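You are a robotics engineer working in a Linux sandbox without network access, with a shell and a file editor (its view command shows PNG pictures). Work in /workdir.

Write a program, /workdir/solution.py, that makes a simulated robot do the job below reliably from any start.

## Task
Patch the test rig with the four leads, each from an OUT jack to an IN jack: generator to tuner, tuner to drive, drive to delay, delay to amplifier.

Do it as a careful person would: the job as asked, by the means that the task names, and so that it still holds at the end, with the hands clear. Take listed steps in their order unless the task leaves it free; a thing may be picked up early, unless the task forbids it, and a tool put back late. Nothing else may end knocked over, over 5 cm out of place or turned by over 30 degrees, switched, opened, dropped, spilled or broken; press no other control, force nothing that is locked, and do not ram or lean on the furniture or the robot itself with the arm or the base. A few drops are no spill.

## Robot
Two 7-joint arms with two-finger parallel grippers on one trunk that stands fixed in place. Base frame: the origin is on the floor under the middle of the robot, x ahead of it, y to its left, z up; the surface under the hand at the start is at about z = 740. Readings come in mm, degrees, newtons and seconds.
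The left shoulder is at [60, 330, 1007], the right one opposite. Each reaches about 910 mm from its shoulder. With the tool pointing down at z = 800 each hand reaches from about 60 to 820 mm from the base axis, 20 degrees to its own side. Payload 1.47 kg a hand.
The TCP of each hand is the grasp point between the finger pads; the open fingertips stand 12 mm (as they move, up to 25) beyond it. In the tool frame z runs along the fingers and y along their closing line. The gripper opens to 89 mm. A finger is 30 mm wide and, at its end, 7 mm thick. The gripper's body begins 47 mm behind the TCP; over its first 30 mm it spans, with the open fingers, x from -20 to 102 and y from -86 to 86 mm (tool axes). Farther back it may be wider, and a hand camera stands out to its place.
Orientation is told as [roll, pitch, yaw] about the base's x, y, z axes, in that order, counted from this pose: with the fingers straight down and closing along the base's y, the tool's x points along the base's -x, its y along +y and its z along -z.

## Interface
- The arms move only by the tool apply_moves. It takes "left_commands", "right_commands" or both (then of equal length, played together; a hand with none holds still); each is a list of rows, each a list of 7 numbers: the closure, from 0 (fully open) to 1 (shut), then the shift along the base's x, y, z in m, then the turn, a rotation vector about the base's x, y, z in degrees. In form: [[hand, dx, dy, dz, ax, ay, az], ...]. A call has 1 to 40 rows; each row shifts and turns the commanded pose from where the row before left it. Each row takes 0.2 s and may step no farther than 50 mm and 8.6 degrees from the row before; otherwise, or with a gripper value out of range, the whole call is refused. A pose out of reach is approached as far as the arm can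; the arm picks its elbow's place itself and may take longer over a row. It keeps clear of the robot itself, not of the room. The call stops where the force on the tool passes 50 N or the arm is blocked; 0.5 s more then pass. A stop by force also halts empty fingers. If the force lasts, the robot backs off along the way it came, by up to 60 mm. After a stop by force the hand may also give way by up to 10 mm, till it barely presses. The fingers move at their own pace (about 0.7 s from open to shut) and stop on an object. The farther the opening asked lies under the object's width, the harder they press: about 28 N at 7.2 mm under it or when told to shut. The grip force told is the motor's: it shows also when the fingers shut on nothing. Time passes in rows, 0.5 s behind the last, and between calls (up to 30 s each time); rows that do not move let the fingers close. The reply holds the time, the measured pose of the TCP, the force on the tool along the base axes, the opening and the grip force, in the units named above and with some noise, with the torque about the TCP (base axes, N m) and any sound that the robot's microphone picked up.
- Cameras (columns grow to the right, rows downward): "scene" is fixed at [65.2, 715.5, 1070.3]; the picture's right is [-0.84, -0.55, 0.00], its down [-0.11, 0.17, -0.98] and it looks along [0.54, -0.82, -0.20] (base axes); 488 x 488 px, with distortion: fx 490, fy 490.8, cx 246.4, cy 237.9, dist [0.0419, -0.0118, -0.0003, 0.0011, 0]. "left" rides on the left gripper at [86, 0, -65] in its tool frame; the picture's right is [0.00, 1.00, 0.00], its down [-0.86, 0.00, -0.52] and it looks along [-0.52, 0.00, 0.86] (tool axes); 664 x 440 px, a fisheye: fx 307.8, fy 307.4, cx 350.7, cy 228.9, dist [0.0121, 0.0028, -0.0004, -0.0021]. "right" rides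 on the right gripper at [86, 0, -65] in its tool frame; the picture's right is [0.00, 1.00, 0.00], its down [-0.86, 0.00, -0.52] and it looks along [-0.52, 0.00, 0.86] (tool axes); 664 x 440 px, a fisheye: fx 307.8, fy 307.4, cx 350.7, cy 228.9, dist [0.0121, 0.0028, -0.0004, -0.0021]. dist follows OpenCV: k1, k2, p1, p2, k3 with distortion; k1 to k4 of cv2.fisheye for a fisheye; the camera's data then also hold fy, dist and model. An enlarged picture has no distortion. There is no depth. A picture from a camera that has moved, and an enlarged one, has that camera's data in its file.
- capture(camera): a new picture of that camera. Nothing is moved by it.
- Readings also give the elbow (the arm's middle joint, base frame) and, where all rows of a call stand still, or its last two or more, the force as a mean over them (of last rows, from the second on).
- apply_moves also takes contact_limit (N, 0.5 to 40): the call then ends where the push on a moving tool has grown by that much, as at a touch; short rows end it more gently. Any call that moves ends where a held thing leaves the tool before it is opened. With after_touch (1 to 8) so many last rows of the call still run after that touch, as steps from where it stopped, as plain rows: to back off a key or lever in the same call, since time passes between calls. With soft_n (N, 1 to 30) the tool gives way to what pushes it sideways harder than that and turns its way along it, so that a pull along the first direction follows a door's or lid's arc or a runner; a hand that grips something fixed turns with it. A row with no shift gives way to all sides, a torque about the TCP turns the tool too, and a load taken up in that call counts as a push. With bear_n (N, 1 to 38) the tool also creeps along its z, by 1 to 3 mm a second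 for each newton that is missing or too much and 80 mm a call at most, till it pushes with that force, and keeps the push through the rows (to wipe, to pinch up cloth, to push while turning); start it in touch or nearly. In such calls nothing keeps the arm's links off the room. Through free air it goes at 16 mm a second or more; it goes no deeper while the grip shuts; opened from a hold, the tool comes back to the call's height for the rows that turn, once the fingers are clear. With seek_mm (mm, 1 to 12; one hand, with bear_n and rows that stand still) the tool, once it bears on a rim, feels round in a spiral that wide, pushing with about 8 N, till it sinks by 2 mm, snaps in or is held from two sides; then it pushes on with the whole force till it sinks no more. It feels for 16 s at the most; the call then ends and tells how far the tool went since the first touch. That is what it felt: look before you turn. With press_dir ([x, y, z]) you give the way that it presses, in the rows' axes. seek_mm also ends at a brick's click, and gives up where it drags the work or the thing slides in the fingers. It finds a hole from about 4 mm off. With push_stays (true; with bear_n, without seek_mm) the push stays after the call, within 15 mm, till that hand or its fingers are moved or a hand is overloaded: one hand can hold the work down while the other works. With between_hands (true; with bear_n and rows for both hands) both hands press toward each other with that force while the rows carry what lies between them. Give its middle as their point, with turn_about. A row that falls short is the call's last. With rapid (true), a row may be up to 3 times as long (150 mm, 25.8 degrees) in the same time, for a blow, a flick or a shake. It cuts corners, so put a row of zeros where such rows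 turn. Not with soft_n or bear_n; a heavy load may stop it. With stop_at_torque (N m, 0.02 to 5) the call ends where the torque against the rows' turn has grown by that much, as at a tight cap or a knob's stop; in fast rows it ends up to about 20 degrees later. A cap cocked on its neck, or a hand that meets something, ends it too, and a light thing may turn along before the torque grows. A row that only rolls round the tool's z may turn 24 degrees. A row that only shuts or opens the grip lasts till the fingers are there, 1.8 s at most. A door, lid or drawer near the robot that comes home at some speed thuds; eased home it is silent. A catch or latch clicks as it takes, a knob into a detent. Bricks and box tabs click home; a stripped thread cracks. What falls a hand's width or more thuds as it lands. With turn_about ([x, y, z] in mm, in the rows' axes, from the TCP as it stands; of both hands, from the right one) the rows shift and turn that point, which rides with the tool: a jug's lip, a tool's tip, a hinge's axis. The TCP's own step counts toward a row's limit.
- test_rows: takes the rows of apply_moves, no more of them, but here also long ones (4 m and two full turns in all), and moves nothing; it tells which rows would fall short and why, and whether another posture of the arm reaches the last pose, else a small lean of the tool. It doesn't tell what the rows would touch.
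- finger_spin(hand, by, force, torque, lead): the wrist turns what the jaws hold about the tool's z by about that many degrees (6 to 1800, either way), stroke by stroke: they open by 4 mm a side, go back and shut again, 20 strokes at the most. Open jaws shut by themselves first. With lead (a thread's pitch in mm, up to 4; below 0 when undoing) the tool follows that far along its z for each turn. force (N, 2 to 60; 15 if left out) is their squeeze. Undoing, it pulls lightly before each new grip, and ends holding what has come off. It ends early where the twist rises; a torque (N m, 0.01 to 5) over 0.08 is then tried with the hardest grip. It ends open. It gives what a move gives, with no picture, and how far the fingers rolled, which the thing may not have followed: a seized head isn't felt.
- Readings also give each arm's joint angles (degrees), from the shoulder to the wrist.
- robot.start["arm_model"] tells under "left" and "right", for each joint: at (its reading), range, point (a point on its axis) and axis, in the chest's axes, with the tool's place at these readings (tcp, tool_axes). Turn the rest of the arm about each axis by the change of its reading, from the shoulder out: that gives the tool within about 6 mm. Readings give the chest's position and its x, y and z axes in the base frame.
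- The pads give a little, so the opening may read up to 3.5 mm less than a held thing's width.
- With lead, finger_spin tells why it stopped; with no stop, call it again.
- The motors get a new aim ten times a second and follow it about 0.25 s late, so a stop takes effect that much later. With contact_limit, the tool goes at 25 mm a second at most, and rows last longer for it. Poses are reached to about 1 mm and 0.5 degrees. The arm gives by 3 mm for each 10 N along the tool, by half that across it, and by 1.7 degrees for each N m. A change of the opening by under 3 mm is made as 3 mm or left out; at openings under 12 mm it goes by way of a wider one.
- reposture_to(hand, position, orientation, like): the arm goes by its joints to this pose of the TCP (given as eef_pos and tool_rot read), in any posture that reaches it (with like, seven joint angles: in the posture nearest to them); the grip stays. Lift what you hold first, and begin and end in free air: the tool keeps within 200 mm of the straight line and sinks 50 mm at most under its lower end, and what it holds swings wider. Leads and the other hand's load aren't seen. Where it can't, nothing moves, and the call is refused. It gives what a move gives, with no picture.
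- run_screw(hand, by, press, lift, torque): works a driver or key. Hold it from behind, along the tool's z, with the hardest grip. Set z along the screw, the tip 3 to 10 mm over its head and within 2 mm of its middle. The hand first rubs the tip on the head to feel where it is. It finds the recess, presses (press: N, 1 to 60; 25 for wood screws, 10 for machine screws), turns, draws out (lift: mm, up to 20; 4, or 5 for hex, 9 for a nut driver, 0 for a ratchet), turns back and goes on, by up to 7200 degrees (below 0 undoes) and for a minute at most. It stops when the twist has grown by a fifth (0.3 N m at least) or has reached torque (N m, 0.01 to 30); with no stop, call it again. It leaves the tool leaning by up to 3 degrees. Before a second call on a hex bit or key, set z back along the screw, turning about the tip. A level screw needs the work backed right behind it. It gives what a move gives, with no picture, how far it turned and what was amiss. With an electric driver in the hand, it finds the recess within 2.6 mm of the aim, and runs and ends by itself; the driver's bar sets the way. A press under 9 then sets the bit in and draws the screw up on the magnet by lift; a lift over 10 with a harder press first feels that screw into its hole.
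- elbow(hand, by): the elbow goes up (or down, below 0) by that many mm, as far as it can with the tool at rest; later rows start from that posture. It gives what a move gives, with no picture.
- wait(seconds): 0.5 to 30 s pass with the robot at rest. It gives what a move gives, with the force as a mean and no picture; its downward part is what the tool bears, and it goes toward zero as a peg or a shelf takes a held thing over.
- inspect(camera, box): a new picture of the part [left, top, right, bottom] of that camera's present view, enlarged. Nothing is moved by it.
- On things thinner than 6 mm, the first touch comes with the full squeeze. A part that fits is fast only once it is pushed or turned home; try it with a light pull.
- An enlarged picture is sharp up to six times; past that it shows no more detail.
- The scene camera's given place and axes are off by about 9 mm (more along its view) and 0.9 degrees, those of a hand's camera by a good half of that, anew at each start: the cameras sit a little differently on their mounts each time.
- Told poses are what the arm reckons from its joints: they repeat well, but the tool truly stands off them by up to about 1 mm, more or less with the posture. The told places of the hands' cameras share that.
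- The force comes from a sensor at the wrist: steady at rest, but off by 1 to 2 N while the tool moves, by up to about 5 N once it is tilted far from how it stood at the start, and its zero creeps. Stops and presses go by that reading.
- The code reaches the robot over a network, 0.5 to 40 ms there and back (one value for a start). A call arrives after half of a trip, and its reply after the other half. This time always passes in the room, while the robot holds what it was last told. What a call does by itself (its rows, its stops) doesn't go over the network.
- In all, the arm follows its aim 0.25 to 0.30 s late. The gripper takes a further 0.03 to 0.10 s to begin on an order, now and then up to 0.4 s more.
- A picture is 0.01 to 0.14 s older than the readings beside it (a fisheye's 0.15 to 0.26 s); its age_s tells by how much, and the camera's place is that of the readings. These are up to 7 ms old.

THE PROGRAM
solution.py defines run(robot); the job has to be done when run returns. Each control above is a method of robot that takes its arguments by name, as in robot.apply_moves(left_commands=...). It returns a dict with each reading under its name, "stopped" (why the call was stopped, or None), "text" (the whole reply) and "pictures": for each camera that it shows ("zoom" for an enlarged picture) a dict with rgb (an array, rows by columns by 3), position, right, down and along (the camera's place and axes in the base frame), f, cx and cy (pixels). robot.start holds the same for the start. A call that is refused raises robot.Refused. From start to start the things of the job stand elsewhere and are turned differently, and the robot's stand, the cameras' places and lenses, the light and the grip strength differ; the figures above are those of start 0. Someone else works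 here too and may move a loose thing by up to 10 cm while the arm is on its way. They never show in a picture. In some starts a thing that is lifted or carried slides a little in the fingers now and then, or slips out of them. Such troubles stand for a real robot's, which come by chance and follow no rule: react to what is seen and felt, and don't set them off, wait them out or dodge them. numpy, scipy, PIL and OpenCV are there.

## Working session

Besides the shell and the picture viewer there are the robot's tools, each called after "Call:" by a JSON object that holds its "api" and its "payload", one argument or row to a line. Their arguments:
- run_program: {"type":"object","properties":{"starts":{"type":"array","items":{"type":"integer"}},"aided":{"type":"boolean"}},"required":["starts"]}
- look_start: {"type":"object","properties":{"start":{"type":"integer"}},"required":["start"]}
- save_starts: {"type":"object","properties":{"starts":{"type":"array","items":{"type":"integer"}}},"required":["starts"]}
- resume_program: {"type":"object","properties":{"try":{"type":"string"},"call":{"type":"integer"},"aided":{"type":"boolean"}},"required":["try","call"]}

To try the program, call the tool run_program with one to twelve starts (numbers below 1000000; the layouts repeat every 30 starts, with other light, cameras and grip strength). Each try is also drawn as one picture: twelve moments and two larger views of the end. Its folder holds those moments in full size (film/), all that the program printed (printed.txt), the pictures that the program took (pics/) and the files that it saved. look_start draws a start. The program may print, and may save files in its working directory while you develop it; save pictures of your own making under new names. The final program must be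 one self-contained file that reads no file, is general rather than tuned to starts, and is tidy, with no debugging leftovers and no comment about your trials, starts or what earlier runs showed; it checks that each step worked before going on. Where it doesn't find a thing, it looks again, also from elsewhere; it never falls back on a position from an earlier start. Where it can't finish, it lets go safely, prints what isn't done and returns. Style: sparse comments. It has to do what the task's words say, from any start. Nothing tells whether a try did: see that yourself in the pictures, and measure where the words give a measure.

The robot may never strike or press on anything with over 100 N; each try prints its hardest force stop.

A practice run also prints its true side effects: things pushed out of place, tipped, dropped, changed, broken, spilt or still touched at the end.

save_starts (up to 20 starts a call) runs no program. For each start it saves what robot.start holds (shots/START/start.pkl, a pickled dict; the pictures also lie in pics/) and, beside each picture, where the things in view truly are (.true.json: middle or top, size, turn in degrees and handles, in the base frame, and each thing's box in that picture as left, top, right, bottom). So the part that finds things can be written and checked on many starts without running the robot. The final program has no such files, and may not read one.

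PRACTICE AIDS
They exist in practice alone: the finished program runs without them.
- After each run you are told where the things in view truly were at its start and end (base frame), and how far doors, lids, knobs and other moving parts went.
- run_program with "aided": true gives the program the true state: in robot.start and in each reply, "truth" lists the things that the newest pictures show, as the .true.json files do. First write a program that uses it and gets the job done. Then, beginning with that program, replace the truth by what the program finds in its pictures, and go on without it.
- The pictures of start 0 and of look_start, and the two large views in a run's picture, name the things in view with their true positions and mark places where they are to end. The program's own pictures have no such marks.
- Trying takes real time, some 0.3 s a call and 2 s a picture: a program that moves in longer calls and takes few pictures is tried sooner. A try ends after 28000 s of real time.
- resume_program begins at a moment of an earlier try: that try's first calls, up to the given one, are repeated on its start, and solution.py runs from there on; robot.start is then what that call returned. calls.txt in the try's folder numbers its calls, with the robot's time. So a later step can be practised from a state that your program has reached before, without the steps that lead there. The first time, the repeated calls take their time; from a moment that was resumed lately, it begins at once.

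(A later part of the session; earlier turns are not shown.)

Call:
{"api": "run_program", "payload": {
  "starts": [1050,1051,1052,1053,1054,1055,1056,1057,1058,1059],
  "aided": false
}}

```text
start 1050: the program ran to its end; ended at 890 s after 522 calls; force stops 0; side effects: none; picture: runs/044_start1050/film.png
truly, at the start (base frame, mm): red patch lead middle [519.0, 226.0, 743.0]; red plug middle [640.0, 202.0, 747.0], turned -118.0 degrees; red plug middle [607.0, 140.0, 747.0], turned -118.0 degrees; yellow patch lead middle [485.0, 40.0, 743.0]; yellow plug middle [604.0, 74.0, 747.0], turned -90.0 degrees; yellow plug middle [604.0, 4.0, 747.0], turned -90.0 degrees; green patch lead middle [515.0, -131.0, 743.0]; green plug middle [625.0, -75.0, 747.0], turned -80.0 degrees; green plug middle [637.0, -144.0, 747.0], turned -80.0 degrees; purple patch lead middle [484.0, -276.0, 743.0]; purple plug middle [583.0, -203.0, 747.0], turned -70.0 degrees; purple plug middle [608.0, -268.0, 747.0], turned -70.0 degrees; cedar brace middle [520.0, 341.0, 745.0], turned 0.0 degrees; cedar brace middle [520.0, 383.0, 745.0], turned 0.0 degrees; cedar brace middle [600.0, 341.0, 745.0], turned 0.0 degrees; finger brace middle [520.0, 425.0, 746.0], turned 0.0 degrees
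truly, at the end (base frame, mm): red patch lead middle [585.0, 122.0, 769.0]; red plug middle [692.0, 220.0, 788.0], turned -90.0 degrees; red plug middle [692.0, 22.0, 788.0], turned -90.0 degrees; yellow patch lead middle [584.0, 33.0, 768.0]; yellow plug middle [692.0, 130.0, 788.0], turned -90.0 degrees; yellow plug middle [692.0, -18.0, 788.0], turned -90.0 degrees; green patch lead middle [584.0, 11.0, 767.0]; green plug middle [692.0, 90.0, 788.0], turned -90.0 degrees; green plug middle [692.0, -86.0, 788.0], turned -90.0 degrees; purple patch lead middle [577.0, -166.0, 765.0]; purple plug middle [692.0, -126.0, 788.0], turned -90.0 degrees; purple plug middle [692.0, -208.0, 788.0], turned -90.0 degrees; cedar brace middle [520.0, 383.0, 745.0], turned 0.0 degrees; cedar brace middle [520.0, 341.0, 745.0], turned 0.0 degrees; finger brace middle [520.0, 425.0, 746.0], turned 0.0 degrees; finger brace middle [520.0, 465.0, 746.0], turned 0.0 degrees
All four leads are patched.

start 1051: the program ran to its end; ended at 751 s after 449 calls; force stops 0; side effects: none; picture: runs/044_start1051/film.png
truly, at the start (base frame, mm): red patch lead middle [490.0, 287.0, 743.0]; red plug middle [613.0, 273.0, 747.0], turned -113.0 degrees; red plug middle [585.0, 209.0, 747.0], turned -113.0 degrees; yellow patch lead middle [462.0, -22.0, 743.0]; yellow plug middle [557.0, 56.0, 747.0], turned -67.0 degrees; yellow plug middle [584.0, -8.0, 747.0], turned -67.0 degrees; green patch lead middle [526.0, -126.0, 743.0]; green plug middle [643.0, -89.0, 747.0], turned -89.0 degrees; green plug middle [645.0, -159.0, 747.0], turned -89.0 degrees; purple patch lead middle [447.0, -260.0, 743.0]; purple plug middle [555.0, -201.0, 747.0], turned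 -77.0 degrees; purple plug middle [570.0, -269.0, 747.0], turned -77.0 degrees; cedar brace middle [520.0, 341.0, 745.0], turned 0.0 degrees; cedar brace middle [600.0, 341.0, 745.0], turned 0.0 degrees; cedar brace middle [520.0, 383.0, 745.0], turned 0.0 degrees; cedar brace middle [600.0, 383.0, 745.0], turned 0.0 degrees
truly, at the end (base frame, mm): red patch lead middle [585.0, 120.0, 768.0]; red plug middle [692.0, 220.0, 788.0], turned -90.0 degrees; red plug middle [692.0, 22.0, 788.0], turned -90.0 degrees; yellow patch lead middle [580.0, 55.0, 764.0]; yellow plug middle [692.0, 130.0, 788.0], turned -90.0 degrees; yellow plug middle [692.0, -18.0, 788.0], turned -90.0 degrees; green patch lead middle [581.0, 4.0, 768.0]; green plug middle [692.0, 90.0, 788.0], turned -90.0 degrees; green plug middle [692.0, -86.0, 788.0], turned -90.0 degrees; purple patch lead middle [577.0, -166.0, 765.0]; purple plug middle [692.0, -126.0, 788.0], turned -90.0 degrees; purple plug middle [692.0, -208.0, 788.0], turned -90.0 degrees; cedar brace middle [520.0, 383.0, 745.0], turned 0.0 degrees; cedar brace middle [520.0, 341.0, 745.0], turned 0.0 degrees; finger brace middle [520.0, 425.0, 746.0], turned 0.0 degrees; finger brace middle [520.0, 465.0, 746.0], turned 0.0 degrees
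All four leads are patched.

start 1052: the program ran to its end; ended at 827 s after 491 calls; force stops 0; side effects: none; picture: runs/044_start1052/film.png
truly, at the start (base frame, mm): red patch lead middle [491.0, 61.0, 743.0]; red plug middle [604.0, 108.0, 747.0], turned -84.0 degrees; red plug middle [612.0, 39.0, 747.0], turned -84.0 degrees; yellow patch lead middle [507.0, -101.0, 743.0]; yellow plug middle [616.0, -43.0, 747.0], turned -78.0 degrees; yellow plug middle [630.0, -111.0, 747.0], turned -78.0 degrees; green patch lead middle [479.0, -200.0, 743.0]; green plug middle [598.0, -165.0, 747.0], turned -90.0 degrees; green plug middle [598.0, -235.0, 747.0], turned -90.0 degrees; purple patch lead middle [425.0, -369.0, 743.0]; purple plug middle [506.0, -277.0, 747.0], turned -57.0 degrees; purple plug middle [543.0, -335.0, 747.0], turned -57.0 degrees; cedar brace middle [520.0, 241.0, 745.0], turned 0.0 degrees; cedar brace middle [520.0, 283.0, 745.0], turned 0.0 degrees; cedar brace middle [600.0, 241.0, 745.0], turned 0.0 degrees; finger brace middle [520.0, 325.0, 746.0], turned 0.0 degrees
truly, at the end (base frame, mm): red patch lead middle [585.0, 20.0, 767.0]; red plug middle [692.0, 120.0, 788.0], turned -90.0 degrees; red plug middle [692.0, -78.0, 788.0], turned -90.0 degrees; yellow patch lead middle [580.0, -44.0, 764.0]; yellow plug middle [692.0, 30.0, 788.0], turned -90.0 degrees; yellow plug middle [692.0, -118.0, 788.0], turned -90.0 degrees; green patch lead middle [581.0, -96.0, 768.0]; green plug middle [692.0, -10.0, 788.0], turned -90.0 degrees; green plug middle [692.0, -186.0, 788.0], turned -90.0 degrees; purple patch lead middle [577.0, -265.0, 765.0]; purple plug middle [692.0, -226.0, 788.0],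 turned -90.0 degrees; purple plug middle [692.0, -308.0, 788.0], turned -90.0 degrees; finger brace middle [520.0, 365.0, 746.0], turned 0.0 degrees; finger brace middle [520.0, 405.0, 746.0], turned 0.0 degrees; finger brace middle [520.0, 325.0, 746.0], turned 0.0 degrees; cedar brace middle [520.0, 283.0, 745.0], turned 0.0 degrees
Setback: something is under the fingers
All four leads are patched.

start 1053: the program ran to its end; ended at 894 s after 522 calls; force stops 0; side effects: none; picture: runs/044_start1053/film.png
truly, at the start (base frame, mm): red patch lead middle [517.0, 273.0, 743.0]; red plug middle [640.0, 283.0, 747.0], turned -101.0 degrees; red plug middle [627.0, 215.0, 747.0], turned -101.0 degrees; yellow patch lead middle [485.0, 133.0, 743.0]; yellow plug middle [601.0, 174.0, 747.0], turned -87.0 degrees; yellow plug middle [605.0, 104.0, 747.0], turned -87.0 degrees; green patch lead middle [501.0, -30.0, 744.0]; green plug middle [603.0, 34.0, 747.0], turned -78.0 degrees; green plug middle [618.0, -35.0, 747.0], turned -78.0 degrees; purple patch lead middle [401.0, -74.0, 744.0]; purple plug middle [523.0, -56.0, 748.0], turned -98.0 degrees; purple plug middle [513.0, -125.0, 747.0], turned -98.0 degrees; cedar brace middle [520.0, 391.0, 745.0], turned 0.0 degrees; cedar brace middle [520.0, 433.0, 745.0], turned 0.0 degrees; cedar brace middle [600.0, 391.0, 745.0], turned 0.0 degrees; cedar brace middle [600.0, 433.0, 745.0], turned 0.0 degrees
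truly, at the end (base frame, mm): red patch lead middle [585.0, 170.0, 767.0]; red plug middle [692.0, 270.0, 788.0], turned -90.0 degrees; red plug middle [692.0, 72.0, 788.0], turned -90.0 degrees; yellow patch lead middle [580.0, 105.0, 764.0]; yellow plug middle [692.0, 180.0, 788.0], turned -90.0 degrees; yellow plug middle [692.0, 32.0, 788.0], turned -90.0 degrees; green patch lead middle [584.0, 49.0, 771.0]; green plug middle [692.0, 140.0, 788.0], turned -90.0 degrees; green plug middle [692.0, -36.0, 788.0], turned -90.0 degrees; purple patch lead middle [577.0, -118.0, 764.0]; purple plug middle [692.0, -76.0, 788.0], turned -90.0 degrees; purple plug middle [692.0, -158.0, 788.0], turned -90.0 degrees; cedar brace middle [520.0, 391.0, 745.0], turned 0.0 degrees; cedar brace middle [520.0, 433.0, 745.0], turned 0.0 degrees; finger brace middle [520.0, 475.0, 746.0], turned 0.0 degrees; cedar brace middle [600.0, 391.0, 745.0], turned 0.0 degrees
All four leads are patched.

start 1054: the program ran to its end; ended at 780 s after 463 calls; force stops 0; side effects: none; picture: runs/044_start1054/film.png
truly, at the start (base frame, mm): red patch lead middle [443.0, 241.0, 743.0]; red plug middle [566.0, 227.0, 747.0], turned -113.0 degrees; red plug middle [539.0, 163.0, 747.0], turned -113.0 degrees; yellow patch lead middle [519.0, 113.0, 743.0]; yellow plug middle [639.0, 80.0, 747.0], turned -123.0 degrees; yellow plug middle [600.0, 21.0, 747.0], turned -123.0 degrees; green patch lead middle [483.0, -71.0, 743.0]; green plug middle [607.0, -73.0, 747.0], turned -107.0 degrees; green plug middle [586.0, -140.0, 747.0], turned -107.0 degrees; purple patch lead middle [512.0, -228.0, 743.0]; purple plug middle [635.0, -236.0, 747.0], turned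 -110.0 degrees; purple plug middle [610.0, -302.0, 747.0], turned -110.0 degrees; cedar brace middle [520.0, 341.0, 745.0], turned 0.0 degrees; cedar brace middle [520.0, 383.0, 745.0], turned 0.0 degrees
truly, at the end (base frame, mm): red patch lead middle [585.0, 120.0, 767.0]; red plug middle [692.0, 220.0, 788.0], turned -90.0 degrees; red plug middle [692.0, 22.0, 788.0], turned -90.0 degrees; yellow patch lead middle [580.0, 53.0, 765.0]; yellow plug middle [692.0, 130.0, 788.0], turned -90.0 degrees; yellow plug middle [692.0, -18.0, 788.0], turned -90.0 degrees; green patch lead middle [581.0, 4.0, 769.0]; green plug middle [692.0, 90.0, 788.0], turned -90.0 degrees; green plug middle [692.0, -86.0, 788.0], turned -90.0 degrees; purple patch lead middle [577.0, -166.0, 765.0]; purple plug middle [692.0, -126.0, 788.0], turned -90.0 degrees; purple plug middle [692.0, -208.0, 788.0], turned -90.0 degrees; cedar brace middle [520.0, 383.0, 745.0], turned 0.0 degrees; cedar brace middle [520.0, 341.0, 745.0], turned 0.0 degrees; finger brace middle [520.0, 425.0, 746.0], turned 0.0 degrees; finger brace middle [520.0, 465.0, 746.0], turned 0.0 degrees
All four leads are patched.

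start 1055: the program ran to its end; ended at 781 s after 455 calls; force stops 0; side effects: none; picture: runs/044_start1055/film.png
truly, at the start (base frame, mm): red patch lead middle [492.0, 247.0, 743.0]; red plug middle [615.0, 245.0, 747.0], turned -107.0 degrees; red plug middle [594.0, 178.0, 747.0], turned -107.0 degrees; yellow patch lead middle [477.0, -39.0, 743.0]; yellow plug middle [539.0, 60.0, 747.0], turned -53.0 degrees; yellow plug middle [602.0, 7.0, 747.0], turned -55.0 degrees; green patch lead middle [491.0, -68.0, 746.0]; green plug middle [624.0, -103.0, 747.0], turned -112.0 degrees; green plug middle [570.0, -132.0, 747.0], turned -106.0 degrees; purple patch lead middle [506.0, -264.0, 743.0]; purple plug middle [625.0, -235.0, 747.0], turned -93.0 degrees; purple plug middle [622.0, -305.0, 747.0], turned -93.0 degrees; cedar brace middle [520.0, 341.0, 745.0], turned 0.0 degrees; cedar brace middle [520.0, 383.0, 745.0], turned 0.0 degrees
truly, at the end (base frame, mm): red patch lead middle [585.0, 120.0, 768.0]; red plug middle [692.0, 220.0, 788.0], turned -90.0 degrees; red plug middle [692.0, 22.0, 788.0], turned -90.0 degrees; yellow patch lead middle [580.0, 55.0, 765.0]; yellow plug middle [692.0, 130.0, 788.0], turned -90.0 degrees; yellow plug middle [692.0, -18.0, 788.0], turned -90.0 degrees; green patch lead middle [581.0, 4.0, 768.0]; green plug middle [692.0, 90.0, 788.0], turned -90.0 degrees; green plug middle [692.0, -86.0, 788.0], turned -90.0 degrees; purple patch lead middle [577.0, -166.0, 765.0]; purple plug middle [692.0, -126.0, 788.0], turned -90.0 degrees; purple plug middle [692.0, -208.0, 788.0], turned -90.0 degrees; cedar brace middle [520.0, 383.0, 745.0], turned 0.0 degrees; cedar brace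 middle [520.0, 341.0, 745.0], turned 0.0 degrees; finger brace middle [520.0, 425.0, 746.0], turned 0.0 degrees; finger brace middle [520.0, 465.0, 746.0], turned 0.0 degrees
All four leads are patched.

start 1056: the program ran to its end; ended at 762 s after 448 calls; force stops 0; side effects: none; picture: runs/044_start1056/film.png
truly, at the start (base frame, mm): red patch lead middle [464.0, 228.0, 743.0]; red plug middle [586.0, 247.0, 747.0], turned -97.0 degrees; red plug middle [577.0, 177.0, 747.0], turned -97.0 degrees; yellow patch lead middle [488.0, 69.0, 743.0]; yellow plug middle [603.0, 114.0, 747.0], turned -85.0 degrees; yellow plug middle [609.0, 45.0, 747.0], turned -85.0 degrees; green patch lead middle [453.0, -81.0, 743.0]; green plug middle [565.0, -30.0, 747.0], turned -82.0 degrees; green plug middle [575.0, -100.0, 747.0], turned -82.0 degrees; purple patch lead middle [518.0, -269.0, 743.0]; purple plug middle [640.0, -257.0, 747.0], turned -101.0 degrees; purple plug middle [628.0, -325.0, 747.0], turned -101.0 degrees; cedar brace middle [520.0, 341.0, 745.0], turned 0.0 degrees; cedar brace middle [600.0, 341.0, 745.0], turned 0.0 degrees; cedar brace middle [520.0, 383.0, 745.0], turned 0.0 degrees; cedar brace middle [600.0, 383.0, 745.0], turned 0.0 degrees
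truly, at the end (base frame, mm): red patch lead middle [585.0, 120.0, 767.0]; red plug middle [692.0, 220.0, 788.0], turned -90.0 degrees; red plug middle [692.0, 22.0, 788.0], turned -90.0 degrees; yellow patch lead middle [580.0, 55.0, 764.0]; yellow plug middle [692.0, 130.0, 788.0], turned -90.0 degrees; yellow plug middle [692.0, -18.0, 788.0], turned -90.0 degrees; green patch lead middle [581.0, 4.0, 768.0]; green plug middle [692.0, 90.0, 788.0], turned -90.0 degrees; green plug middle [692.0, -86.0, 788.0], turned -90.0 degrees; purple patch lead middle [577.0, -166.0, 765.0]; purple plug middle [692.0, -126.0, 788.0], turned -90.0 degrees; purple plug middle [692.0, -208.0, 788.0], turned -90.0 degrees; cedar brace middle [520.0, 383.0, 745.0], turned 0.0 degrees; cedar brace middle [520.0, 341.0, 745.0], turned 0.0 degrees; finger brace middle [520.0, 425.0, 746.0], turned 0.0 degrees; finger brace middle [520.0, 465.0, 746.0], turned 0.0 degrees
All four leads are patched.

start 1057: the program ran to its end; ended at 754 s after 442 calls; force stops 0; side effects: none; picture: runs/044_start1057/film.png
truly, at the start (base frame, mm): red patch lead middle [515.0, 374.0, 743.0]; red plug middle [633.0, 340.0, 747.0], turned -123.0 degrees; red plug middle [595.0, 281.0, 747.0], turned -123.0 degrees; yellow patch lead middle [485.0, 95.0, 743.0]; yellow plug middle [586.0, 165.0, 747.0], turned -71.0 degrees; yellow plug middle [609.0, 99.0, 747.0], turned -72.0 degrees; green patch lead middle [520.0, -4.0, 743.0]; green plug middle [638.0, 33.0, 747.0], turned -90.0 degrees; green plug middle [638.0, -37.0, 747.0], turned -90.0 degrees; purple patch lead middle [460.0, -189.0, 743.0]; purple plug middle [558.0, -114.0, 747.0], turned -69.0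 degrees; purple plug middle [583.0, -179.0, 747.0], turned -69.0 degrees; cedar brace middle [520.0, 441.0, 745.0], turned 0.0 degrees; cedar brace middle [520.0, 483.0, 745.0], turned 0.0 degrees; cedar brace middle [600.0, 441.0, 745.0], turned 0.0 degrees
truly, at the end (base frame, mm): red patch lead middle [585.0, 221.0, 768.0]; red plug middle [692.0, 320.0, 788.0], turned -90.0 degrees; red plug middle [692.0, 122.0, 788.0], turned -90.0 degrees; yellow patch lead middle [580.0, 155.0, 764.0]; yellow plug middle [692.0, 230.0, 788.0], turned -90.0 degrees; yellow plug middle [692.0, 82.0, 788.0], turned -90.0 degrees; green patch lead middle [581.0, 104.0, 768.0]; green plug middle [692.0, 190.0, 788.0], turned -90.0 degrees; green plug middle [692.0, 14.0, 788.0], turned -90.0 degrees; purple patch lead middle [577.0, -66.0, 765.0]; purple plug middle [692.0, -26.0, 788.0], turned -90.0 degrees; purple plug middle [692.0, -108.0, 788.0], turned -90.0 degrees; cedar brace middle [520.0, 441.0, 745.0], turned 0.0 degrees; cedar brace middle [520.0, 483.0, 745.0], turned 0.0 degrees; cedar brace middle [600.0, 441.0, 745.0], turned 0.0 degrees; cedar brace middle [600.0, 483.0, 745.0], turned 0.0 degrees
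All four leads are patched.

start 1058: the program ran to its end; ended at 764 s after 457 calls; force stops 0; side effects: none; picture: runs/044_start1058/film.png
truly, at the start (base frame, mm): red patch lead middle [469.0, 258.0, 743.0]; red plug middle [559.0, 343.0, 747.0], turned -62.0 degrees; red plug middle [592.0, 281.0, 747.0], turned -62.0 degrees; yellow patch lead middle [458.0, 153.0, 743.0]; yellow plug middle [580.0, 178.0, 747.0], turned -96.0 degrees; yellow plug middle [572.0, 108.0, 747.0], turned -96.0 degrees; green patch lead middle [497.0, -73.0, 743.0]; green plug middle [595.0, 1.0, 747.0], turned -69.0 degrees; green plug middle [620.0, -63.0, 747.0], turned -70.0 degrees; purple patch lead middle [459.0, -202.0, 743.0]; purple plug middle [572.0, -156.0, 747.0], turned -81.0 degrees; purple plug middle [577.0, -202.0, 747.0], turned -76.0 degrees; cedar brace middle [520.0, 441.0, 745.0], turned 0.0 degrees; cedar brace middle [520.0, 483.0, 745.0], turned 0.0 degrees; cedar brace middle [600.0, 441.0, 745.0], turned 0.0 degrees
truly, at the end (base frame, mm): red patch lead middle [585.0, 220.0, 767.0]; red plug middle [692.0, 320.0, 788.0], turned -90.0 degrees; red plug middle [692.0, 122.0, 788.0], turned -90.0 degrees; yellow patch lead middle [580.0, 155.0, 764.0]; yellow plug middle [692.0, 230.0, 788.0], turned -90.0 degrees; yellow plug middle [692.0, 82.0, 788.0], turned -90.0 degrees; green patch lead middle [581.0, 104.0, 768.0]; green plug middle [692.0, 190.0, 788.0], turned -90.0 degrees; green plug middle [692.0, 15.0, 788.0], turned -90.0 degrees; purple patch lead middle [577.0, -66.0, 765.0]; purple plug middle [692.0, -26.0, 788.0], turned -90.0 degrees; purple plug middle [692.0, -108.0, 788.0], turned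 -90.0 degrees; cedar brace middle [520.0, 441.0, 745.0], turned 0.0 degrees; cedar brace middle [520.0, 483.0, 745.0], turned 0.0 degrees; cedar brace middle [600.0, 441.0, 745.0], turned 0.0 degrees; cedar brace middle [600.0, 483.0, 745.0], turned 0.0 degrees
All four leads are patched.

start 1059: the program ran to its end; ended at 1009 s after 565 calls; force stops 0; side effects: none; picture: runs/044_start1059/film.png
truly, at the start (base frame, mm): red patch lead middle [486.0, 179.0, 743.0]; red plug middle [608.0, 199.0, 747.0], turned -97.0 degrees; red plug middle [599.0, 130.0, 747.0], turned -97.0 degrees; yellow patch lead middle [454.0, 12.0, 744.0]; yellow plug middle [576.0, 42.0, 747.0], turned -91.0 degrees; yellow plug middle [570.0, -27.0, 747.0], turned -92.0 degrees; green patch lead middle [475.0, -77.0, 743.0]; green plug middle [599.0, -73.0, 747.0], turned -106.0 degrees; green plug middle [580.0, -140.0, 747.0], turned -105.0 degrees; purple patch lead middle [499.0, -338.0, 743.0]; purple plug middle [577.0, -242.0, 747.0], turned -55.0 degrees; purple plug middle [617.0, -299.0, 747.0], turned -55.0 degrees; cedar brace middle [520.0, 341.0, 745.0], turned 0.0 degrees
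truly, at the end (base frame, mm): red patch lead middle [585.0, 120.0, 767.0]; red plug middle [692.0, 220.0, 788.0], turned -90.0 degrees; red plug middle [692.0, 22.0, 788.0], turned -90.0 degrees; yellow patch lead middle [580.0, 55.0, 765.0]; yellow plug middle [692.0, 130.0, 788.0], turned -90.0 degrees; yellow plug middle [692.0, -18.0, 788.0], turned -90.0 degrees; green patch lead middle [581.0, 4.0, 769.0]; green plug middle [692.0, 90.0, 788.0], turned -90.0 degrees; green plug middle [692.0, -85.0, 788.0], turned -90.0 degrees; purple patch lead middle [585.0, -139.0, 766.0]; purple plug middle [692.0, -126.0, 788.0], turned -90.0 degrees; purple plug middle [692.0, -207.0, 788.0], turned -90.0 degrees; cedar brace middle [520.0, 383.0, 745.0], turned 0.0 degrees; cedar brace middle [520.0, 341.0, 745.0], turned 0.0 degrees; finger brace middle [520.0, 425.0, 746.0], turned 0.0 degrees; finger brace middle [520.0, 465.0, 746.0], turned 0.0 degrees
Setback: the right hand did not get to [564. -49. 793.]: stopped in row 24 (right hand): the force on the tool changed by as much as was asked; the commanded pose now lies on the row's line, as far along as the tool got
All four leads are patched.
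```

View /workdir/runs/044_start1059/film.png

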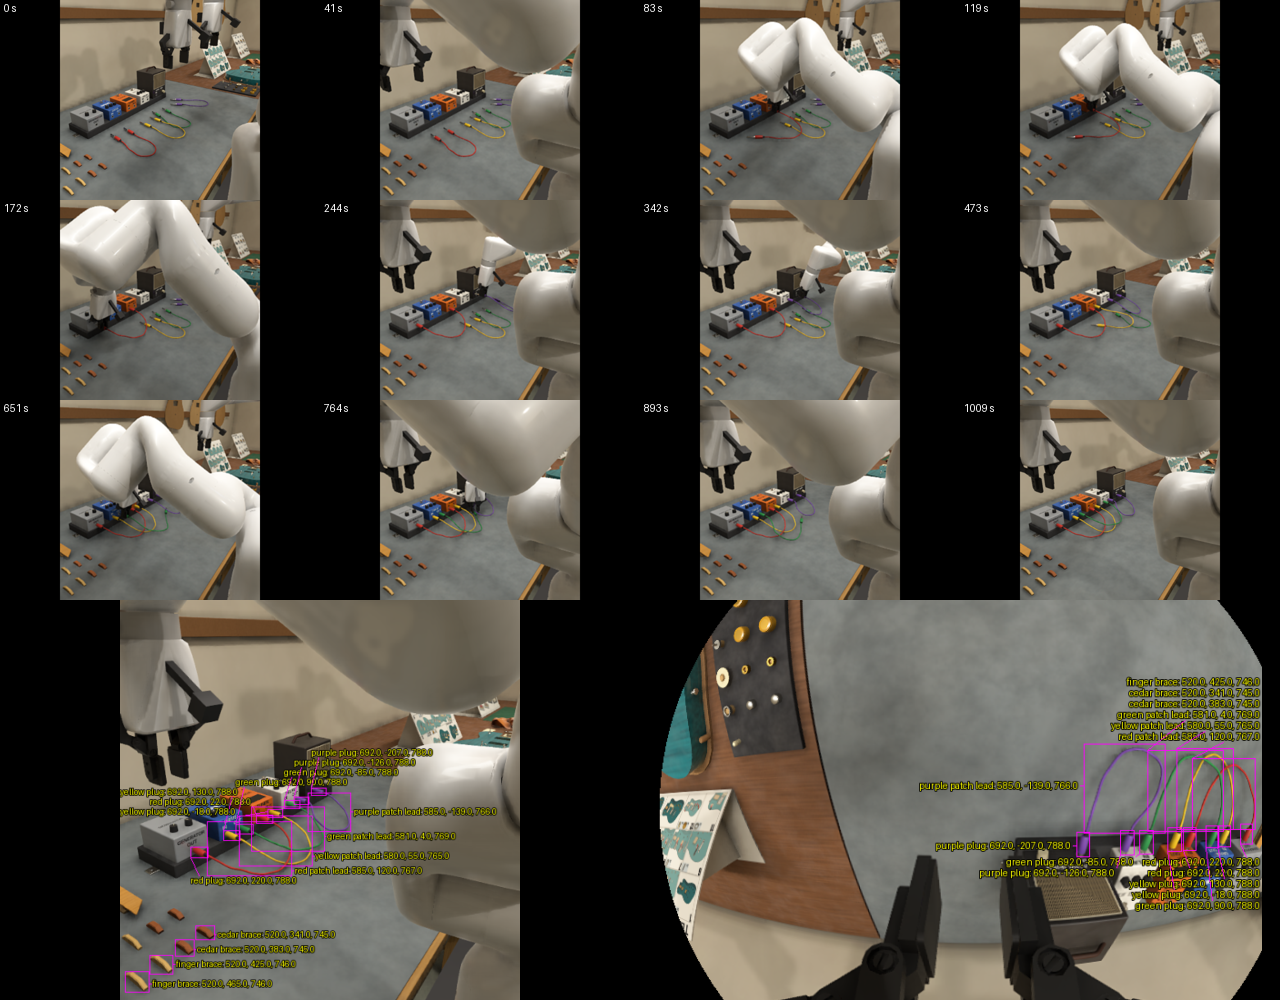

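```bash
cd /workdir && md5sum solution.py dev/final_v2.py && python3 -m pyflakes solution.py; grep -n "^import\|^from\|print(\|#" solution.py; echo; grep -H "Setback\|Not done" runs/04[1-4]_*/printed.txt | cut -c1-110; echo; grep -l Setback runs/04[1-4]_*/printed.txt | wc -l; grep -l "All four" runs/04[1-4]_*/printed.txt | wc -l; grep -il "thud\|slipped\|left the tool" runs/04[1-4]_*/calls.txt | wc -l; head -c 600 runs/044_start1059/calls.txt
```

```text
f09319df7409ab2d2780f2962eb7a567  solution.py
f09319df7409ab2d2780f2962eb7a567  dev/final_v2.py
2:import itertools
3:from dataclasses import dataclass, replace
5:import cv2
6:import numpy as np
7:from scipy import ndimage
8:from scipy.optimize import least_squares, linear_sum_assignment
9:from scipy.spatial.distance import cdist
10:from scipy.spatial.transform import Rotation
13:# Each lead's hue, how far that may be off, and its saturation.
18:# Sizes in mm. Places on a plug are counted from its middle toward its tip.
24:# The gripper and its camera, in the tool frame.
38:# Forces in N, and how the arm is let give way to a side load, in mm per N and degrees per N m.
42:# How far a plug may be off a first guess: along, across and up in mm, to the side and up in degrees.
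797:    # Looking and choosing
880:    # Taking and putting down
919:    # Making room
993:    # Plugging in
1191:            print("Setback:", setback)
1205:    print("Not done: " + ", ".join(undone) if undone else "All four leads are patched.")

runs/041_start1032/printed.txt:Setback: something is under the fingers
runs/041_start1034/printed.txt:Setback: the left hand did not get to [535. 122. 773.]: stopped in row 10 (left
runs/041_start1034/printed.txt:Setback: something is under the fingers
runs/041_start1034/printed.txt:Setback: something is under the fingers
runs/041_start1036/printed.txt:Setback: something is under the fingers
runs/041_start1036/printed.txt:Setback: the left hand did not get to [515. 146. 793.]: stopped in row 27 (left
runs/042_start1041/printed.txt:Setback: something is under the fingers
runs/042_start1043/printed.txt:Setback: the left hand did not get to [631. 229. 811.]: stopped in row 25 (left
runs/042_start1043/printed.txt:Setback: something is under the fingers
runs/044_start1052/printed.txt:Setback: something is under the fingers
runs/044_start1059/printed.txt:Setback: the right hand did not get to [564. -49. 793.]: stopped in row 24 (rig

7
31
0
1 2.4 s apply_moves
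2 6.5 s reposture_to
3 8.9 s apply_moves
4 13.1 s reposture_to
5 15.5 s apply_moves
6 15.5 s inspect
7 15.6 s inspect
8 17.8 s apply_moves
9 17.9 s inspect
10 19.8 s apply_moves
11 19.8 s inspect
12 21.4 s apply_moves
13 21.4 s inspect
14 23.0 s apply_moves
15 23.1 s inspect
16 26.8 s apply_moves
17 29.2 s apply_moves
18 29.2 s inspect
19 29.3 s inspect
20 31.6 s apply_moves
21 31.6 s inspect
22 33.5 s apply_moves
23 33.5 s inspect
24 35.1 s apply_moves
25 35.2 s inspect
26 36.8 s apply_moves
27 36.8 s inspect
28 40.6 s apply_moves
29 43.1 s apply_moves
30 43.2 s capture
31
python3.13: No module named pyflakes
```

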